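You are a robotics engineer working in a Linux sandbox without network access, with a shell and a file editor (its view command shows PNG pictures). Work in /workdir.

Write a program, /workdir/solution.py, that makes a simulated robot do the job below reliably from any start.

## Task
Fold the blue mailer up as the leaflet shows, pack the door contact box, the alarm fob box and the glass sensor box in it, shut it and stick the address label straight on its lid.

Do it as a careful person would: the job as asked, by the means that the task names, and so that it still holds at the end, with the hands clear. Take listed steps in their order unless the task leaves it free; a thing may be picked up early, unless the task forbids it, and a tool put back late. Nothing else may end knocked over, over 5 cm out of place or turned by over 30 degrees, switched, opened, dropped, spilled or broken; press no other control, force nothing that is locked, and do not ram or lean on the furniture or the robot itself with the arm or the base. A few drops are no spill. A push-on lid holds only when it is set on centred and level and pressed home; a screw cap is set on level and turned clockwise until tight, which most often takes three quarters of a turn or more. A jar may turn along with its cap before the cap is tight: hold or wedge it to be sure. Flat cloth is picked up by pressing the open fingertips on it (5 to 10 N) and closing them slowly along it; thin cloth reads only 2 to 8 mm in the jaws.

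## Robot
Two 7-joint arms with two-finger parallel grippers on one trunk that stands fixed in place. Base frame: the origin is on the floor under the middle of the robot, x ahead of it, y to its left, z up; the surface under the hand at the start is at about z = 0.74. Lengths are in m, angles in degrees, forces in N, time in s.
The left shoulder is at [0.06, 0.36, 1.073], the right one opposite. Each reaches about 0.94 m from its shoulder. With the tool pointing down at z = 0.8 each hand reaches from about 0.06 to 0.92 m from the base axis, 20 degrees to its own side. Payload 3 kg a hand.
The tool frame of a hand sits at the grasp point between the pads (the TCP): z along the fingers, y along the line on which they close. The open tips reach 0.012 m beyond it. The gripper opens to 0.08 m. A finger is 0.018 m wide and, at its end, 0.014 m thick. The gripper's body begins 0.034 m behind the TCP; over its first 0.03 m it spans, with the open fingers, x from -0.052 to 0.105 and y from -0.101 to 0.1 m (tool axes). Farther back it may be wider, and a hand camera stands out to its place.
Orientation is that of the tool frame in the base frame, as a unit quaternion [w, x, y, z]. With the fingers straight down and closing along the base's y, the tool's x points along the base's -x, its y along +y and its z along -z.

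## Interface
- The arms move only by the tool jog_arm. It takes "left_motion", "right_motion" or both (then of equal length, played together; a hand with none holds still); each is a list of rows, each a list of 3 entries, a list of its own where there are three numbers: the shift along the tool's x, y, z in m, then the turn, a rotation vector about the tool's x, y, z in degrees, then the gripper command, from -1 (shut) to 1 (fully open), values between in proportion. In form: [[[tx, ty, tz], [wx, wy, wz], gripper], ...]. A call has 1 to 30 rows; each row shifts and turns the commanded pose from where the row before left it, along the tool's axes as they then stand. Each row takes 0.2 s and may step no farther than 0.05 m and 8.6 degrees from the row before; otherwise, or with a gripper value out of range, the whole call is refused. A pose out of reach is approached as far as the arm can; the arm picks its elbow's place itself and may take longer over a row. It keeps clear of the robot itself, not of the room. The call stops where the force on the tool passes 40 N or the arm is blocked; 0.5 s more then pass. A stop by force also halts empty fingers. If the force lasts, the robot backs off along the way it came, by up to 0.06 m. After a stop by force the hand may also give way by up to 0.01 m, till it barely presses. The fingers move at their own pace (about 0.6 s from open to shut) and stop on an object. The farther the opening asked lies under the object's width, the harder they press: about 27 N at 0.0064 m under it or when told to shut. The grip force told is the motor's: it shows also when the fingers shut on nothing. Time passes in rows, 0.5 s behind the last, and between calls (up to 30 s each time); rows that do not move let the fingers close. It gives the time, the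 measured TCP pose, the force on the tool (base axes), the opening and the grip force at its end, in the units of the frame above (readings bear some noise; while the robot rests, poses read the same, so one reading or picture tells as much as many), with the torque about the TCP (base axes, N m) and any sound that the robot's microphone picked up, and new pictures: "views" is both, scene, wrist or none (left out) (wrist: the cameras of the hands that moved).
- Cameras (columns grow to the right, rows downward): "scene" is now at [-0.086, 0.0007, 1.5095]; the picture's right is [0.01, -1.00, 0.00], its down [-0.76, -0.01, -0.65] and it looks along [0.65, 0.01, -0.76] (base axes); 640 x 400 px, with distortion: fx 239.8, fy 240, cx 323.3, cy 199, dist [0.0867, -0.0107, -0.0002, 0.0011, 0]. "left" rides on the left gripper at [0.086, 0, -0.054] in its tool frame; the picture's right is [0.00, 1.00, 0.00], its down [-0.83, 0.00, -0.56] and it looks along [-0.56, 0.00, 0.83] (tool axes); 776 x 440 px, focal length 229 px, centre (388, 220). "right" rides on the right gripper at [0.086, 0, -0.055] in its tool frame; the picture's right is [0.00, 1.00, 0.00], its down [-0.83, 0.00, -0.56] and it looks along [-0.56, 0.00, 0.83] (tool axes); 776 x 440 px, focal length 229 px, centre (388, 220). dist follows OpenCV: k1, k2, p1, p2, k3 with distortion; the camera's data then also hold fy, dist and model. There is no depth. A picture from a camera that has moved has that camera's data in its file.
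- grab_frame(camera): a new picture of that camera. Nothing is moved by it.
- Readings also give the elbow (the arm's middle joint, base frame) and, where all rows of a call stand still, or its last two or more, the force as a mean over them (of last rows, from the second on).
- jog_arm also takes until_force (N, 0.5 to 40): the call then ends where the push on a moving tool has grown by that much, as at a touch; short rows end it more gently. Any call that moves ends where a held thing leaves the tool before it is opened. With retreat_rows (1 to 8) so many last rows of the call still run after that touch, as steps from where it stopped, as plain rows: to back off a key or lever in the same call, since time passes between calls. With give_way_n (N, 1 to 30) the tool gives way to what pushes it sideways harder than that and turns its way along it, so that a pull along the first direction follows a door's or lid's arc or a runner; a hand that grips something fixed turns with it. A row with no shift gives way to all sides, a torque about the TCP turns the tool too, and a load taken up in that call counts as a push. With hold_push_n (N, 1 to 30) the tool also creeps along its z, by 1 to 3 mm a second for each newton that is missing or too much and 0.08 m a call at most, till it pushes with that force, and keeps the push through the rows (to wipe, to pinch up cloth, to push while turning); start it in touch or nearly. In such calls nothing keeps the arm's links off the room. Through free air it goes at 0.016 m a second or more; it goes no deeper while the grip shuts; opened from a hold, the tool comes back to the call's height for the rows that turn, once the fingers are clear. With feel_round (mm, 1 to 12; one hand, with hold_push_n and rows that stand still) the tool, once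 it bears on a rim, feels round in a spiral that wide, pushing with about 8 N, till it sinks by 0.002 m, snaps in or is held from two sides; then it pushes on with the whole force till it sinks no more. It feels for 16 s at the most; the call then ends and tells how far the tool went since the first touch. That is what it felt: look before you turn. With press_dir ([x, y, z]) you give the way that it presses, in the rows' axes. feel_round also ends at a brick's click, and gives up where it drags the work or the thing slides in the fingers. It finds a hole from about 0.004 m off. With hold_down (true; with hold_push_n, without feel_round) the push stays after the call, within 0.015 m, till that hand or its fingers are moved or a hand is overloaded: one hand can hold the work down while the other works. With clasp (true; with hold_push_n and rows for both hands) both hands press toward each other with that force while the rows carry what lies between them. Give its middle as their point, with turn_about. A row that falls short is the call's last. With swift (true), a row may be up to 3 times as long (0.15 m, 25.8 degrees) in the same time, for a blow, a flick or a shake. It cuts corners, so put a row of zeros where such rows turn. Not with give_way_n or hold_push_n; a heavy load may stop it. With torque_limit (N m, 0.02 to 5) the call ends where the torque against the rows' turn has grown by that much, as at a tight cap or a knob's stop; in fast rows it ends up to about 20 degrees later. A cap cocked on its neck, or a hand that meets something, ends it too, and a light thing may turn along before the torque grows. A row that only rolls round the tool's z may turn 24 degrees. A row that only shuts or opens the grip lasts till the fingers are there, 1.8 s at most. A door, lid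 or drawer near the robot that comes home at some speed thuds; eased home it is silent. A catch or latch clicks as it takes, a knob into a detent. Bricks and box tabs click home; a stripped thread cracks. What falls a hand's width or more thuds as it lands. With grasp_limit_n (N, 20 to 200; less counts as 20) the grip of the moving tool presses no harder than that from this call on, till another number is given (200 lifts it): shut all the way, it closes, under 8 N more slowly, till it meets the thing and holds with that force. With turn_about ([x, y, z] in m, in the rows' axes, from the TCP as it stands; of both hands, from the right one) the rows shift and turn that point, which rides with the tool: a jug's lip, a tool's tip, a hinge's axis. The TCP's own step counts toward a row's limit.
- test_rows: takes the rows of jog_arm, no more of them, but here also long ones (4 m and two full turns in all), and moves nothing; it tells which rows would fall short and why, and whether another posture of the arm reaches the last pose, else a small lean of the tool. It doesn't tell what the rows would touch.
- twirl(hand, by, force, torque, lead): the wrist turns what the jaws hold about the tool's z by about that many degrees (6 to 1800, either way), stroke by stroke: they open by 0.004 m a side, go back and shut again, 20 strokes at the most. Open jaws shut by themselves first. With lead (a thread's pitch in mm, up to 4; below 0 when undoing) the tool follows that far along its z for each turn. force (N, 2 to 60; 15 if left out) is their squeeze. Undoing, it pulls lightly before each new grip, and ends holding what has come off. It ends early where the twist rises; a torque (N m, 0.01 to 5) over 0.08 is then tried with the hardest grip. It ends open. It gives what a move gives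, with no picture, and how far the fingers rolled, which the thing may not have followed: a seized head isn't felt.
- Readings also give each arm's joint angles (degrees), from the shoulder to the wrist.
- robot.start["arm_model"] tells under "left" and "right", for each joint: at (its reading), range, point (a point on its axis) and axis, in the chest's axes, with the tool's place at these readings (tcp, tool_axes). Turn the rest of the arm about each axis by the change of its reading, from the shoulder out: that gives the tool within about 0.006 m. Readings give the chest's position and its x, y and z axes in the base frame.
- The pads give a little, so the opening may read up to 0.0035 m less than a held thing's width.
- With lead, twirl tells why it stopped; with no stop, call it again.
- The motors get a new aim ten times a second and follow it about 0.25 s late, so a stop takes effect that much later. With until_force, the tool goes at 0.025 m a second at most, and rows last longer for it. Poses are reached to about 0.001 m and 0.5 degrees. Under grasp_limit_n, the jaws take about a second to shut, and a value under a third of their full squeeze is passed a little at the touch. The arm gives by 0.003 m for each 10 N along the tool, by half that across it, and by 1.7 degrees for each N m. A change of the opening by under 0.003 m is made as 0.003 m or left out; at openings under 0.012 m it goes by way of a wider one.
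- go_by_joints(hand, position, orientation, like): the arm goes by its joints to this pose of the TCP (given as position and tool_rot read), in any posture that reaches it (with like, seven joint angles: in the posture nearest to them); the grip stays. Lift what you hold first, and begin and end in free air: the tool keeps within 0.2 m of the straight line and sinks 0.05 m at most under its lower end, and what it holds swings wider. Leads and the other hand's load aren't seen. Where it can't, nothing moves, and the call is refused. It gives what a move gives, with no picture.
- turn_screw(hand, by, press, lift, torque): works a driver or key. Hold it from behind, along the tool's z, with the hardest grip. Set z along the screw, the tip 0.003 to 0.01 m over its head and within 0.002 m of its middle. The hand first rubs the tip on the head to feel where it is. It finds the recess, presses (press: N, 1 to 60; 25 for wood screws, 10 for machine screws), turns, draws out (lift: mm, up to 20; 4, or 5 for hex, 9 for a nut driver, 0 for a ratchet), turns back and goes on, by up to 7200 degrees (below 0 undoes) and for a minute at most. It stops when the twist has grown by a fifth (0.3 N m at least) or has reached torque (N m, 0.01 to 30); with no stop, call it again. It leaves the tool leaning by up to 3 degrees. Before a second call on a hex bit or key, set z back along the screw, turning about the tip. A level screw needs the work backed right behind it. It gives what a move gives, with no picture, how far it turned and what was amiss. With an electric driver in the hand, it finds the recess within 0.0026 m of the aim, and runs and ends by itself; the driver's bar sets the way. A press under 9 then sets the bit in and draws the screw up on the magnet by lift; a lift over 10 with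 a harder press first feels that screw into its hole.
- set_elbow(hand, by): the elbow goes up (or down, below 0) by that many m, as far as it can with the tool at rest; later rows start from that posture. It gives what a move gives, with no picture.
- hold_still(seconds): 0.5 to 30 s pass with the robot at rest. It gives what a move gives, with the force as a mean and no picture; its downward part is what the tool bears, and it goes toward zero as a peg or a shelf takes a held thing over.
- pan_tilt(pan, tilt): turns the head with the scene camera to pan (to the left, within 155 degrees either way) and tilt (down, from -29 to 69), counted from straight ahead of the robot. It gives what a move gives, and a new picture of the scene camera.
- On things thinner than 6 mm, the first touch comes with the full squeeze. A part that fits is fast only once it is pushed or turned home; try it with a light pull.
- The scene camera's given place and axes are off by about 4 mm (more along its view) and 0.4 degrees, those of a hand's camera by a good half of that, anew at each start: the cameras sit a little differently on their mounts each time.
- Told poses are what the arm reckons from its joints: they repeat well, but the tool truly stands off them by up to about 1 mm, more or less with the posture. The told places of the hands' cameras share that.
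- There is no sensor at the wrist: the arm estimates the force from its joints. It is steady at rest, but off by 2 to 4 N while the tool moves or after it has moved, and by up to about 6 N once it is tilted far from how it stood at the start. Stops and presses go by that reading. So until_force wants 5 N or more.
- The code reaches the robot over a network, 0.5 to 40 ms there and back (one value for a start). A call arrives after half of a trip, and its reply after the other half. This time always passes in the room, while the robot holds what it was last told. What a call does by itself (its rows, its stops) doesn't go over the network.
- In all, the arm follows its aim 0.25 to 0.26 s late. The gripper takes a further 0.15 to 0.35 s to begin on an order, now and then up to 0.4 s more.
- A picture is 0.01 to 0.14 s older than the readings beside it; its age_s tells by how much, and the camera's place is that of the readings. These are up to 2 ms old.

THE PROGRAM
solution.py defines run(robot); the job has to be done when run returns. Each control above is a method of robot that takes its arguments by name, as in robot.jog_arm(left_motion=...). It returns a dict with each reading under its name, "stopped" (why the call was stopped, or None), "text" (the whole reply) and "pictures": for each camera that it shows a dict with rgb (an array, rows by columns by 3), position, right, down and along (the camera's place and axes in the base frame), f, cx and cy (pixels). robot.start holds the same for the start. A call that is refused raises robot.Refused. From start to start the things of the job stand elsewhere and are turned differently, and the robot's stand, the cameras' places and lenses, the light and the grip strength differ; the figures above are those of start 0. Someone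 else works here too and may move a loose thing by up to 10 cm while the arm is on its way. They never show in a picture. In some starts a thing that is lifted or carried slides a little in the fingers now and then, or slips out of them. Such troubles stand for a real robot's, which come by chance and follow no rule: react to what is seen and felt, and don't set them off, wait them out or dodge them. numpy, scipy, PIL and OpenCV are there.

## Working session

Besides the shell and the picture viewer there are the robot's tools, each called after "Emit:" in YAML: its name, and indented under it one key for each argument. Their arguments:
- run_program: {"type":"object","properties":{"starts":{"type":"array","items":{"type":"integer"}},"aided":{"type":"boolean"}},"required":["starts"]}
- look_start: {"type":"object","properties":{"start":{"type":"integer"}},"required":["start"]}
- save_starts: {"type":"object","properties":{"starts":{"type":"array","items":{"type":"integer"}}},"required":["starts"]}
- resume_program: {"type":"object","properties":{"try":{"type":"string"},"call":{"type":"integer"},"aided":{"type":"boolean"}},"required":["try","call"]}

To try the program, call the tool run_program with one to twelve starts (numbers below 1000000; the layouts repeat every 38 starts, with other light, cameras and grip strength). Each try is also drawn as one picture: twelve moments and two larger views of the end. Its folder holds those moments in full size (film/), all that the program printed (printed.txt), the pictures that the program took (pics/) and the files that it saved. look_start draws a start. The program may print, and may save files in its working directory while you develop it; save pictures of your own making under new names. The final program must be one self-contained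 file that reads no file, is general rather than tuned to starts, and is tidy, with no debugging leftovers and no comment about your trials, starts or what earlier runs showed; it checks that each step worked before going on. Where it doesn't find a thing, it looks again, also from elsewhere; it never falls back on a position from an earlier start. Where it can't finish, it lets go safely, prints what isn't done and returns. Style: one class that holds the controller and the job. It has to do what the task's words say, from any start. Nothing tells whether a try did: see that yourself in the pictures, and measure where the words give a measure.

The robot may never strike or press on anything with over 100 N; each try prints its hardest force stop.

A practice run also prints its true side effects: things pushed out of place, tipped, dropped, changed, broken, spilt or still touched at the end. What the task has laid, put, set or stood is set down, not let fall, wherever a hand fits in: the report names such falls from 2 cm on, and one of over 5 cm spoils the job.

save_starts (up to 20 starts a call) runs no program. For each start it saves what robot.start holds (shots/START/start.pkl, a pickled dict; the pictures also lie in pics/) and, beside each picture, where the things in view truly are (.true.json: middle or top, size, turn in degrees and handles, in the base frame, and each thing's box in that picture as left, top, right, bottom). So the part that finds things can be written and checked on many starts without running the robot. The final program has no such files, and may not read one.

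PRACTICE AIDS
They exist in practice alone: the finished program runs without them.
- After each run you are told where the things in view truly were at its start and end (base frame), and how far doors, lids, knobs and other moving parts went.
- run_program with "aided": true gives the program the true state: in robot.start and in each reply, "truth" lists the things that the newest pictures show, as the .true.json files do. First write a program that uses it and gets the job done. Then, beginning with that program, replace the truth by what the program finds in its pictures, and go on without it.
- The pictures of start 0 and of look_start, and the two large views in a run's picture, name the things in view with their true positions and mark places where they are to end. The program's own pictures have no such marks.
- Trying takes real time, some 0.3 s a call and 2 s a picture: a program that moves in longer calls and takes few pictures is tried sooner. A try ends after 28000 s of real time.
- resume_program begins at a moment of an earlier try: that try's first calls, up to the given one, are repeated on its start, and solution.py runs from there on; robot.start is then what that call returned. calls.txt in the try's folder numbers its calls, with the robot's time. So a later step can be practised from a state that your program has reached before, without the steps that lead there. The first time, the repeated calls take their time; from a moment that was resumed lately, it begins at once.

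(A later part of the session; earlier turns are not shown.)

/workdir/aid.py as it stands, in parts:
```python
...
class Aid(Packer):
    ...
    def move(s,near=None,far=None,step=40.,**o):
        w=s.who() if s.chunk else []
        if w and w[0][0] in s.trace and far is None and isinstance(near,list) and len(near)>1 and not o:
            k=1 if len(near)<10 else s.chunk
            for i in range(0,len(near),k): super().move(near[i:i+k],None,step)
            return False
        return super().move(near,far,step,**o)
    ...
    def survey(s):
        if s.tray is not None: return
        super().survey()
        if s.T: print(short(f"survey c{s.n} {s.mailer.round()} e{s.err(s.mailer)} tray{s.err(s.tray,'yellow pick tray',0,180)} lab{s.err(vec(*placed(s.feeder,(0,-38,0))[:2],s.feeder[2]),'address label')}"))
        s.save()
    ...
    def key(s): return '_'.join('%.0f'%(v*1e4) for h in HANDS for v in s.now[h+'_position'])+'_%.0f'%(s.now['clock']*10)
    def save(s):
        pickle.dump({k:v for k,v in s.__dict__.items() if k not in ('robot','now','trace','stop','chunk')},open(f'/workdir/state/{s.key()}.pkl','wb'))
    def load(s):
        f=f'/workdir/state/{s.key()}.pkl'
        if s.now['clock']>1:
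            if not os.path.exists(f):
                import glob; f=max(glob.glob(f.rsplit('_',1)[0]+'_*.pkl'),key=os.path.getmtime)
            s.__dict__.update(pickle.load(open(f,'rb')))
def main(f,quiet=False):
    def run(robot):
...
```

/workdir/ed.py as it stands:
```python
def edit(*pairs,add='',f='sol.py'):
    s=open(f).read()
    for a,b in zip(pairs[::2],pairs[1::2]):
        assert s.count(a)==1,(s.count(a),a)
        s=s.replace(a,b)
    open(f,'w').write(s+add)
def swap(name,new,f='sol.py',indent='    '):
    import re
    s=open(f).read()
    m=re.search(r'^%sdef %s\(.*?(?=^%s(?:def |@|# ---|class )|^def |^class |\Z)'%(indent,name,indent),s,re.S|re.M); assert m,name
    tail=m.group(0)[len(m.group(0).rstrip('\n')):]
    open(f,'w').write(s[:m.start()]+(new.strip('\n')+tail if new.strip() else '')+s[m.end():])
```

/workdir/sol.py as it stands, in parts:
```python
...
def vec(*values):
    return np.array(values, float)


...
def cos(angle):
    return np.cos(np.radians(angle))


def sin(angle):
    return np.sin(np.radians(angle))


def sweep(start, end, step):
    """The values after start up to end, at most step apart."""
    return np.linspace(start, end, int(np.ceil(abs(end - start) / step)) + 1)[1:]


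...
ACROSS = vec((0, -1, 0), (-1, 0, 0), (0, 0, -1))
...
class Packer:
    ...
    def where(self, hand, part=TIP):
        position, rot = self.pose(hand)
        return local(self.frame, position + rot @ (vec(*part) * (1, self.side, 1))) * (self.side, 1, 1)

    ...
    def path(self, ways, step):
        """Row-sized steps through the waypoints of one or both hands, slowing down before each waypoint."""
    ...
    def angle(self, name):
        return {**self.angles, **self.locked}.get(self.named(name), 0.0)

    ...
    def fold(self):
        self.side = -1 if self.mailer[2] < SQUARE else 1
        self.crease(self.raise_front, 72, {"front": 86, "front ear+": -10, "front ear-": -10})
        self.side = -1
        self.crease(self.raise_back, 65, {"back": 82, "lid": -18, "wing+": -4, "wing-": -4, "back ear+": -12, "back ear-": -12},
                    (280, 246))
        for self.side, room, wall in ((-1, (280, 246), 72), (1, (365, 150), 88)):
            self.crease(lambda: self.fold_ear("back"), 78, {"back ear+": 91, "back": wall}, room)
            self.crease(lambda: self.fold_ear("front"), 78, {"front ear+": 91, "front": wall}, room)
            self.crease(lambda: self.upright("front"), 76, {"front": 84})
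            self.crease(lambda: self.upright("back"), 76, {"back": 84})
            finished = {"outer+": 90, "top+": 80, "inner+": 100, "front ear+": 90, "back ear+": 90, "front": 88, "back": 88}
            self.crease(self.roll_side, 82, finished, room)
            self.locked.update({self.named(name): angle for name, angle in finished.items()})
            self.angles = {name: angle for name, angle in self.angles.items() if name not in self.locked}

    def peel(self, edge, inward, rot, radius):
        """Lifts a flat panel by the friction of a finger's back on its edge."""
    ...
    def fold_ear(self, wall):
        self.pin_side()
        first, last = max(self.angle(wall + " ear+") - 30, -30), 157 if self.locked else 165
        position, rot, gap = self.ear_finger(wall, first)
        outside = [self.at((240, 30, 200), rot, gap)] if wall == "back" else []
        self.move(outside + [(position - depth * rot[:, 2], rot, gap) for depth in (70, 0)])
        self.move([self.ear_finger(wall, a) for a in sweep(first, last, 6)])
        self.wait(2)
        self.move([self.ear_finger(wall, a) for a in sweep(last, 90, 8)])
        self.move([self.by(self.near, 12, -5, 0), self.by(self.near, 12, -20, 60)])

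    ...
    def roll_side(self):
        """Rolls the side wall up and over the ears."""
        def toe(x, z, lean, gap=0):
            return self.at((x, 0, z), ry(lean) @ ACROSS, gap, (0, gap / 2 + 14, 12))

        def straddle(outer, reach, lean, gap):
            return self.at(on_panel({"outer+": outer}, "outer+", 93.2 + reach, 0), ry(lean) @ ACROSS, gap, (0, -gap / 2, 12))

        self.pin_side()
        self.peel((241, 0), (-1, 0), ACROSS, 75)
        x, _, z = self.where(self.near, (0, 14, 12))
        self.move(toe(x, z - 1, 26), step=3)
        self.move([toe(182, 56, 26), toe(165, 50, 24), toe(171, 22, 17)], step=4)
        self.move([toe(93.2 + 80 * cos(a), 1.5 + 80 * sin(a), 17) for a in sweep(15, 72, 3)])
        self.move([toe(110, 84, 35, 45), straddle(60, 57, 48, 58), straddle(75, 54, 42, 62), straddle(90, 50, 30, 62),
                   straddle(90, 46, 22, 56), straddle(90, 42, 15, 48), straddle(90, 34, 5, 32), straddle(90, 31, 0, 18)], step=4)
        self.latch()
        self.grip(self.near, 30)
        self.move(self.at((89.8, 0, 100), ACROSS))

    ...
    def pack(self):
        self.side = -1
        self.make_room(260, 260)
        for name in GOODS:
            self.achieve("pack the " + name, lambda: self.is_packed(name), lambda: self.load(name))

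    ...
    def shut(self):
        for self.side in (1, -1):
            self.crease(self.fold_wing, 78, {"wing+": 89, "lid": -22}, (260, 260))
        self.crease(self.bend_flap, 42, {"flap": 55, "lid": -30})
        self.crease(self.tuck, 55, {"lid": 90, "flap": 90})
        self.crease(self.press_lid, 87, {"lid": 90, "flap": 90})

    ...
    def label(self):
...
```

Emit:
resume_program:
  try: "066_start24"
  call: 111
  aided: true

```text
start 24: the program crashed; ended at 328 s after 0 calls; force stops 0; side effects: post box right inner is still touched; picture: runs/067_start24/film.png
truly, at the start (base frame, m): blue mailer middle [0.391, 0.045, 0.741], turned -113.0 degrees; door contact box middle [0.44, 0.562, 0.753], turned -155.0 degrees; blue mailer inside top [0.395, 0.043, 0.743], turned -113.0 degrees; alarm fob box middle [0.477, 0.494, 0.752], turned -152.0 degrees; glass sensor box middle [0.514, 0.425, 0.753], turned -148.0 degrees; address label middle [0.465, -0.282, 0.815], turned -75.0 degrees; yellow pick tray middle [0.477, 0.494, 0.746], turned -152.0 degrees; blue mailer back wall middle [0.478, 0.008, 0.741], turned to -0.0 degrees (shut 90.0, open 0.0); blue mailer left back ear middle [0.521, 0.116, 0.741], turned to 0.0 degrees (shut 90.0, open 0.0); blue mailer lid middle [0.564, -0.027, 0.741], turned to -0.0 degrees (shut 90.0, open 0.0); blue mailer left lid wing middle [0.606, 0.073, 0.741], turned to 0.0 degrees (shut 90.0, open 0.0); blue mailer left outer wall middle [0.44, 0.164, 0.741], turned to -0.0 degrees (shut 90.0, open 0.0); blue mailer right back ear middle [0.432, -0.099, 0.741], turned to 0.0 degrees (shut 90.0, open 0.0); blue mailer left wall top middle [0.455, 0.2, 0.741], turned to 0.0 degrees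 (shut 90.0, open 0.0); blue mailer left inner wall middle [0.47, 0.235, 0.741], turned to 0.0 degrees (shut 90.0, open 0.0); blue mailer right lid wing middle [0.522, -0.128, 0.741], turned to 0.0 degrees (shut 90.0, open 0.0)
truly, at the end (base frame, m): blue mailer middle [0.482, 0.058, 0.742], turned -91.0 degrees; door contact box middle [0.44, 0.562, 0.753], turned -155.0 degrees; blue mailer inside top [0.486, 0.057, 0.743], turned -91.0 degrees; alarm fob box middle [0.477, 0.494, 0.752], turned -152.0 degrees; glass sensor box middle [0.514, 0.425, 0.753], turned -148.0 degrees; address label middle [0.465, -0.282, 0.815], turned -75.0 degrees; blue mailer right inner wall middle [0.478, -0.149, 0.741], turned to 0.1 degrees (shut 90.0, open 0.0); blue mailer right wall top middle [0.479, -0.11, 0.741], turned to -0.1 degrees (shut 90.0, open 0.0); blue mailer right outer wall middle [0.48, -0.071, 0.742], turned to 0.0 degrees (shut 90.0, open 0.0); label feeder middle [0.501, -0.272, 0.777], turned -75.0 degrees; blue mailer right front ear middle [0.412, -0.057, 0.775], turned to -12.0 degrees (shut 90.0, open 0.0); blue mailer right back ear middle [0.551, -0.059, 0.774], turned to -12.8 degrees (shut 90.0, open 0.0); blue mailer right lid wing middle [0.579, -0.053, 0.862], turned to 0.4 degrees (shut 90.0, open 0.0); blue mailer left lid wing middle [0.584, 0.164, 0.861], turned to -4.3 degrees (shut 90.0, open 0.0); blue mailer front wall middle [0.42, 0.059, 0.777], turned to 84.7 degrees (shut 90.0, open 0.0); blue mailer back wall middle [0.547, 0.056, 0.777], turned to 80.0 degrees (shut 90.0, open 0.0)
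truly, parts that move: blue mailer back wall turns from 90 (shut) to 0 (open) degrees: -0 at the start, -0 to 88 on the way, 80 at the end; blue mailer left back ear turns from 90 (shut) to 0 (open) degrees: 0 at the start, -35.9 to 164.6 on the way, 91.6 at the end; blue mailer lid turns from 90 (shut) to 0 (open) degrees: -0 at the start, -29.7 to 11 on the way, -18.6 at the end; blue mailer left lid wing turns from 90 (shut) to 0 (open) degrees: 0 at the start, -27 to 60.6 on the way, -4.3 at the end; blue mailer left outer wall turns from 90 (shut) to 0 (open) degrees: -0 at the start, -0.2 to 1.3 on the way, 0.1 at the end; blue mailer right back ear turns from 90 (shut) to 0 (open) degrees: 0 at the start, -35.9 to 1.3 on the way, -12.8 at the end; blue mailer left wall top turns from 90 (shut) to 0 (open) degrees: 0 at the start, 0 to 0.2 on the way, 0.1 at the end; blue mailer left inner wall turns from 90 (shut) to 0 (open) degrees: 0 at the start, 0 to 0.1 on the way, 0.1 at the end
Traceback (most recent call last):
  File "/workdir/aid.py", line 96, in run
    b=Aid(robot); b.load(); out=sys.stdout
                  ~~~~~~^^
  File "/workdir/aid.py", line 92, in load
    import glob; f=max(glob.glob(f.rsplit('_',1)[0]+'_*.pkl'),key=os.path.getmtime)
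                   ~~~^^^^^^^^^^^^^^^^^^^^^^^^^^^^^^^^^^^^^^^^^^^^^^^^^^^^^^^^^^^^^
ValueError: max() iterable argument is empty
```

```bash
cd /workdir; ls state | grep _327; python - <<'E'
from ed import *
swap('load','''
    def load(s):
        if s.now['clock']>1:
            k=vec(*s.key().split('_')); F=sorted(os.listdir('/workdir/state'),key=lambda f:-os.path.getmtime('/workdir/state/'+f))
            f=min(F,key=lambda f:np.abs((vec(*f[:-4].split('_'))-k)*vec(1,1,1,1,1,1,3)).sum())
            s.__dict__.update(pickle.load(open('/workdir/state/'+f,'rb'))); print('resumed',s.n,k[-1],f[-9:-4])
'''.replace('def load','def restore'),f='aid.py')
edit('b.load()','b.restore()',"if k not in ('robot','now','trace','stop','chunk')}","if k not in ('robot','now','trace','stop','chunk')}|{'views':[{k:(v.astype(np.float16) if k=='colour' else v) for k,v in w.items() if k not in('blue','white','black','brown')} for w in s.views]}",
"print('resumed',s.n,k[-1],f[-9:-4])","print('resumed',s.n,k[-1],f[-9:-4])\n            for w in s.views: w['colour']=w['colour'].astype(np.float32)",f='aid.py')
E
du -sh state; df -h . | tail -1
```

```text
4834_2098_10504_4779_-1641_7564_3276.pkl
170M	state
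/dev/vda        252G  2.2G   80G   3% /
```

Emit:
resume_program:
  try: "066_start24"
  call: 111
  aided: true

```text
start 24: the program ran to its end; ended at 435 s after 79 calls; force stops 0; side effects: post box right inner is still touched; picture: runs/068_start24/film.png
truly, at the start (base frame, m): blue mailer middle [0.391, 0.045, 0.741], turned -113.0 degrees; door contact box middle [0.44, 0.562, 0.753], turned -155.0 degrees; blue mailer inside top [0.395, 0.043, 0.743], turned -113.0 degrees; alarm fob box middle [0.477, 0.494, 0.752], turned -152.0 degrees; glass sensor box middle [0.514, 0.425, 0.753], turned -148.0 degrees; address label middle [0.465, -0.282, 0.815], turned -75.0 degrees; yellow pick tray middle [0.477, 0.494, 0.746], turned -152.0 degrees; blue mailer back wall middle [0.478, 0.008, 0.741], turned to -0.0 degrees (shut 90.0, open 0.0); blue mailer left back ear middle [0.521, 0.116, 0.741], turned to 0.0 degrees (shut 90.0, open 0.0); blue mailer lid middle [0.564, -0.027, 0.741], turned to -0.0 degrees (shut 90.0, open 0.0); blue mailer left lid wing middle [0.606, 0.073, 0.741], turned to 0.0 degrees (shut 90.0, open 0.0); blue mailer left outer wall middle [0.44, 0.164, 0.741], turned to -0.0 degrees (shut 90.0, open 0.0); blue mailer right back ear middle [0.432, -0.099, 0.741], turned to 0.0 degrees (shut 90.0, open 0.0); blue mailer left wall top middle [0.455, 0.2, 0.741], turned to 0.0 degrees (shut 90.0, open 0.0); blue mailer left inner wall middle [0.47, 0.235, 0.741], turned to 0.0 degrees (shut 90.0, open 0.0); blue mailer right lid wing middle [0.522, -0.128, 0.741], turned to 0.0 degrees (shut 90.0, open 0.0)
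truly, at the end (base frame, m): blue mailer middle [0.482, 0.055, 0.742], turned -91.0 degrees; door contact box middle [0.44, 0.562, 0.753], turned -155.0 degrees; blue mailer inside top [0.486, 0.055, 0.743], turned -91.0 degrees; alarm fob box middle [0.477, 0.494, 0.752], turned -152.0 degrees; glass sensor box middle [0.514, 0.425, 0.753], turned -148.0 degrees; address label middle [0.465, -0.282, 0.815], turned -75.0 degrees; blue mailer right inner wall middle [0.479, -0.151, 0.741], turned to 0.2 degrees (shut 90.0, open 0.0); blue mailer left wall top middle [0.483, 0.146, 0.813], turned to 78.6 degrees (shut 90.0, open 0.0); blue mailer right wall top middle [0.479, -0.112, 0.741], turned to -0.1 degrees (shut 90.0, open 0.0); blue mailer left inner wall middle [0.483, 0.142, 0.779], turned to 100.7 degrees (shut 90.0, open 0.0); blue mailer left outer wall middle [0.483, 0.149, 0.777], turned to 89.7 degrees (shut 90.0, open 0.0); blue mailer left front ear middle [0.449, 0.146, 0.777], turned to 89.5 degrees (shut 90.0, open 0.0); blue mailer left back ear middle [0.517, 0.145, 0.777], turned to 89.5 degrees (shut 90.0, open 0.0); blue mailer left lid wing middle [0.568, 0.163, 0.865], turned to -4.2 degrees (shut 90.0, open 0.0); blue mailer right outer wall middle [0.48, -0.074, 0.742], turned to -0.0 degrees (shut 90.0, open 0.0); label feeder middle [0.501, -0.272, 0.777], turned -75.0 degrees
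truly, parts that move: blue mailer back wall turns from 90 (shut) to 0 (open) degrees: -0 at the start, -0 to 87.8 on the way, 87.8 at the end; blue mailer left back ear turns from 90 (shut) to 0 (open) degrees: 0 at the start, 0 to 97.5 on the way, 89.5 at the end; blue mailer lid turns from 90 (shut) to 0 (open) degrees: -0 at the start, -0 to -0 on the way, -0 at the end; blue mailer left lid wing turns from 90 (shut) to 0 (open) degrees: 0 at the start, -4.3 to 0 on the way, -4.2 at the end; blue mailer left outer wall turns from 90 (shut) to 0 (open) degrees: -0 at the start, -0 to 91.5 on the way, 89.7 at the end; blue mailer right back ear turns from 90 (shut) to 0 (open) degrees: 0 at the start, -12.8 to 0 on the way, -12.8 at the end; blue mailer left wall top turns from 90 (shut) to 0 (open) degrees: 0 at the start, 0 to 90.1 on the way, 78.6 at the end; blue mailer left inner wall turns from 90 (shut) to 0 (open) degrees: 0 at the start, 0 to 130 on the way, 100.7 at the end
 -0.5 -0.1] l[80.2 0.3 29] f[0 -5 27] w33
latch:878 c157 [B83 Lt82 Li72] M[0.1 -0.5 -0.1] l[80.1 0.3 28.8] f[-1 -5 26] w33
latch:878 c158 [Lt85 Li70] M[0.1 -0.5 -0.1] l[80.3 0.1 28.3] f[-1 -4 26] w33
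latch:878 c159 [Lt87] M[0.1 -0.5 -0.1] l[80 0.1 28.1] f[-1 -5 27] w33
latch:878 c160 [Lt88 Li68] M[0.1 -0.5 -0.1] l[80.1 0.1 27.9] f[-2 -6 29] w33
latch:878 c161 [] M[0.1 -0.5 -0.1] l[80.2 0.1 27.8] f[-2 -6 29] w33
latch:878 c162 [] M[0.1 -0.5 -0.1] l[79.8 0.2 27.8] f[0 -8 32] w33
latch:878 c163 [] M[0.1 -0.5 -0.1] l[79.8 0.2 27.8] f[0 -8 32] w33
latch:878 c164 [] M[0.1 -0.5 -0.1] l[79.8 0.2 27.8] f[0 -7 32] w33
latch:878 c165 [] M[0.1 -0.5 -0.1] l[80 0.3 27.8] f[0 -7 32] w33
latch:878 c166 [] M[0.1 -0.5 -0.1] l[80.1 0.3 27.8] f[-1 -7 34] w33
latch:878 c167 [] M[0.1 -0.5 -0.1] l[80.1 0.4 27.8] f[-1 -7 34] w33
latch:878 c169 [Lb89 Lo88 Lt72 Li83 Lf89] M[0.1 -0.5 -0.1] l[82.5 -0.4 30.5] f[2 -1 -3] w33
latch:878 c170 [] M[0.1 -0.5 -0.1] l[82.6 -0.4 30.5] f[2 -1 -3] w33
latch:879 c171 [Lo90 Lt69 Li111] M[-0.9 -0.5 -0.1] l[89.8 -0.1 30.6] f[2 0 1] w9 r[-224.2 1 4.6] f[-4 0 22] w51
latch:879 c172 [] M[-0.9 -0.5 -0.1] l[89.8 -0.1 30.6] f[3 0 0] w9
latch:879 c173 [] M[-0.9 -0.5 -0.1] l[89.8 -0.1 30.6] f[3 0 0] w9
latch:879 c174 [] M[-0.9 -0.5 -0.1] l[89.8 -0.1 30.6] f[2 0 0] w9
latch:879 c175 [] M[-0.9 -0.5 -0.1] l[89.8 -0.1 30.6] f[2 0 0] w9
latch:879 c176 [] M[-0.9 -0.5 -0.1] l[89.8 -0.1 30.6] f[3 0 0] w9
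latch:880 c177 [Lt72 Li108] M[-0.9 -0.5 -0.1] l[89.9 -0.1 29.9] f[3 -3 9] w9
latch:880 c178 [Lt76 Li104] M[-0.9 -0.5 -0.1] l[90 0.1 29.5] f[4 -5 12] w10
latch:880 c179 [] M[-0.9 -0.5 -0.1] l[90 0.1 29.5] f[4 -5 12] w10
latch:880 c180 [Lt78 Li103] M[-0.9 -0.5 -0.1] l[90 0.5 29.4] f[4 -6 14] w10
latch:880 c181 [] M[-0.9 -0.5 -0.1] l[90 0.5 29.3] f[4 -6 14] w10
   >> 182 [('latch', 880)] heard: click, click
latch:880 c182 [Lt80 Li101] M[-0.9 -0.5 -0.1] l[90 0.6 29.1] f[5 -4 16] w10
latch:880 c183 [B87 F88] M[-0.9 -0.5 -0.1] l[89.9 0.6 29.1] f[5 -4 16] w10
latch:880 c185 [] M[-0.9 -0.5 -0.1] l[89.8 0.2 30.2] f[1 3 -1] w10
latch:880 c186 [] M[-0.9 -0.5 -0.1] l[89.8 0.2 30.2] f[1 3 -1] w10
roll_side:860 c187 [] M[-0.9 -0.5 -0.1] l[89.2 -0.1 30.4] f[0 0 -1] w30
roll_side:860 c188 [] M[-0.9 -0.5 -0.1] l[89.3 -0 30.4] f[0 0 -1] w30
roll_side:860 c189 [] M[-0.9 -0.5 -0.1] l[89.3 -0.1 30.4] f[0 1 0] w30
roll_side:861 c190 [] M[-0.9 -0.5 -0.1] l[89.4 -0.5 99.2] f[-2 0 -2] w30
door[-506 -51 13]+26/0 alar[-439 -13 12]+29/0 glas[-371 26 13]+33/0 addr[337 -11 75]+16/0
end 190 435
```

```bash
cd /workdir; sed 's/ M\[[^]]*\]//; s/ r\[.*//; s/^[a-z_]*:[0-9]* c//' runs/068*/printed.txt | head -45
```

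```text
resumed 111 3277.0 _3276
112 [B80 Lb92 L-19 Lw-4 Rb-13 Lf95 F85 Rf-12] l[274.8 0.9 131] f[-2 0 1] w0
113 [] l[259.7 0.5 40.7] f[0 1 0] w0
114 [] l[259.6 0.7 5.2] f[0 0 0] w0
115 [] l[259.8 0.3 0.7] f[0 1 0] w0
116 [] l[255.2 0.5 1.2] f[2 2 -2] w0
117 [Lt14 Li17] l[243.8 0.9 38.4] f[9 1 2] w0
118 [Li46] l[220.7 1 62.3] f[2 0 1] w0
119 [Lt10 Li50] l[219.6 0.8 56] f[4 2 4] w0
120 [Li70] l[194.1 -0.5 49.1] f[3 2 0] w0
121 [Li90] l[177.7 -0.2 44.1] f[3 2 0] w0
122 [Lt7] l[184.3 -0.2 18.1] f[3 0 3] w0
123 [Lo20 Lt10] l[171.4 -0.7 42.8] f[2 -1 -2] w0
124 [Lo42 Li88] l[150.2 -0.6 64.1] f[3 3 0] w0
125 [Lo58] l[130.6 -0.3 73.6] f[3 0 0] w0
126 [Lo66 Lt7 Li76] l[140.5 -0.2 63.8] f[1 -3 6] w45
127 [Lo85 Lt4 Li60] l[103.2 -0.1 70.9] f[-1 0 0] w57
128 [Lo90 Li64] l[84.9 -0.5 73.4] f[2 1 1] w63
129 [Lb94 Lt7 Li80 Lf97] l[68.3 0.1 66.7] f[3 -1 0] w63
130 [Lb97 Lo92 Lt9 Li93 Lf106] l[69 0.2 58.3] f[2 0 4] w56
131 [Li108] l[71.4 -0.1 50] f[2 0 2] w48
132 [Lb90 Lt16 Li130 Lf91] l[79.3 0.3 38] f[2 0 2] w32
133 [Lt41 Li124] l[85.8 0.2 33.9] f[3 1 5] w19
134 [Lt51] l[89.5 0.4 33.1] f[0 0 3] w11
135 [Lt53] l[89.9 0.4 33] f[1 0 3] w10
136 [Lt55] l[90.2 0.3 32.9] f[2 2 3] w10
137 [Li122] l[90.3 0.3 32.9] f[2 2 3] w10
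138 [Lt56] l[90.4 0.2 32.9] f[3 1 3] w10
139 [Lt45 Li116] l[83.2 -0.4 32.4] f[2 1 1] w24
140 [] l[83.3 -0.4 32.4] f[2 1 1] w24
141 [] l[83.3 -0.4 32.4] f[2 1 1] w24
142 [] l[83.3 -0.3 32.4] f[2 1 1] w24
143 [Lt48 Li112] l[83 -0 31.9] f[4 -3 14] w24
144 [Lt55 Li100] l[81.8 -0.2 31.4] f[0 -3 17] w33
145 [Lb92] l[81.7 -0.2 31.3] f[0 -2 17] w33
146 [B82 Lt63 Li92] l[81.3 0 30.7] f[0 -2 17] w33
147 [Lt65 Li90] l[81.2 0 30.5] f[-1 -2 17] w33
148 [Lt69 Li86] l[81.4 0 30.2] f[-1 -2 19] w33
149 [Lt71 Li84] l[81.3 0 30] f[-2 -2 19] w33
150 [Lb93 Lt73 Li82] l[80.6 0 29.7] f[-1 -3 19] w33
151 [] l[80.6 0 29.6] f[-2 -3 20] w33
152 [Lt76 Li79] l[80.5 0 29.4] f[-2 -3 22] w33
153 [] l[80.5 0 29.4] f[-2 -3 22] w33
154 [Lt78 Li77] l[80.3 0 29.2] f[-1 -4 25] w33
155 [] l[80.4 0.1 29.2] f[-1 -4 24] w33
```

```bash
cd /workdir; python - <<'E'
from ed import *
edit('''157 if self.locked else 165''','''(152 if self.locked else 160) - 3 * (wall == "front")''',
'''        self.peel((241, 0), (-1, 0), ACROSS, 75)
        x, _, z = self.where(self.near, (0, 14, 12))
        self.move(toe(x, z - 1, 26), step=3)
        self.move([toe(182, 56, 26), toe(165, 50, 24), toe(171, 22, 17)], step=4)
        self.move([toe(93.2 + 80 * cos(a), 1.5 + 80 * sin(a), 17) for a in sweep(15, 72, 3)])
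''','''        if self.angle("outer+") > 25:
            self.move([toe(200, 170, 35, 45), toe(175, 84, 35, 45)])
        else:
            if self.angle("outer+") + self.angle("top+") + self.angle("inner+") > 14:
                self.move([toe(262, 130, 26), toe(255, 9, 26), toe(226, 11, 26), toe(205, 45, 26)])
            else:
                self.peel((241, 0), (-1, 0), ACROSS, 75)
                x, _, z = self.where(self.near, (0, 14, 12))
                self.move(toe(x, z - 1, 26), step=3)
            self.move([toe(182, 56, 26), toe(165, 50, 24), toe(171, 22, 17)], step=4)
            self.move([toe(93.2 + 80 * cos(a), 1.5 + 80 * sin(a), 17) for a in sweep(15, 72, 3)])
''','{"back ear+": 91,','{"back ear+": 88,','{"front ear+": 91,','{"front ear+": 88,')
E
cat > solution.py <<'E'
import sys; sys.path.insert(0,'/workdir')
from aid import *
def job(b):
    b.survey(); b.fold(); b.pack(); b.shut(); b.label()
run=main(job,True)
E
```

```text
(no output)
```

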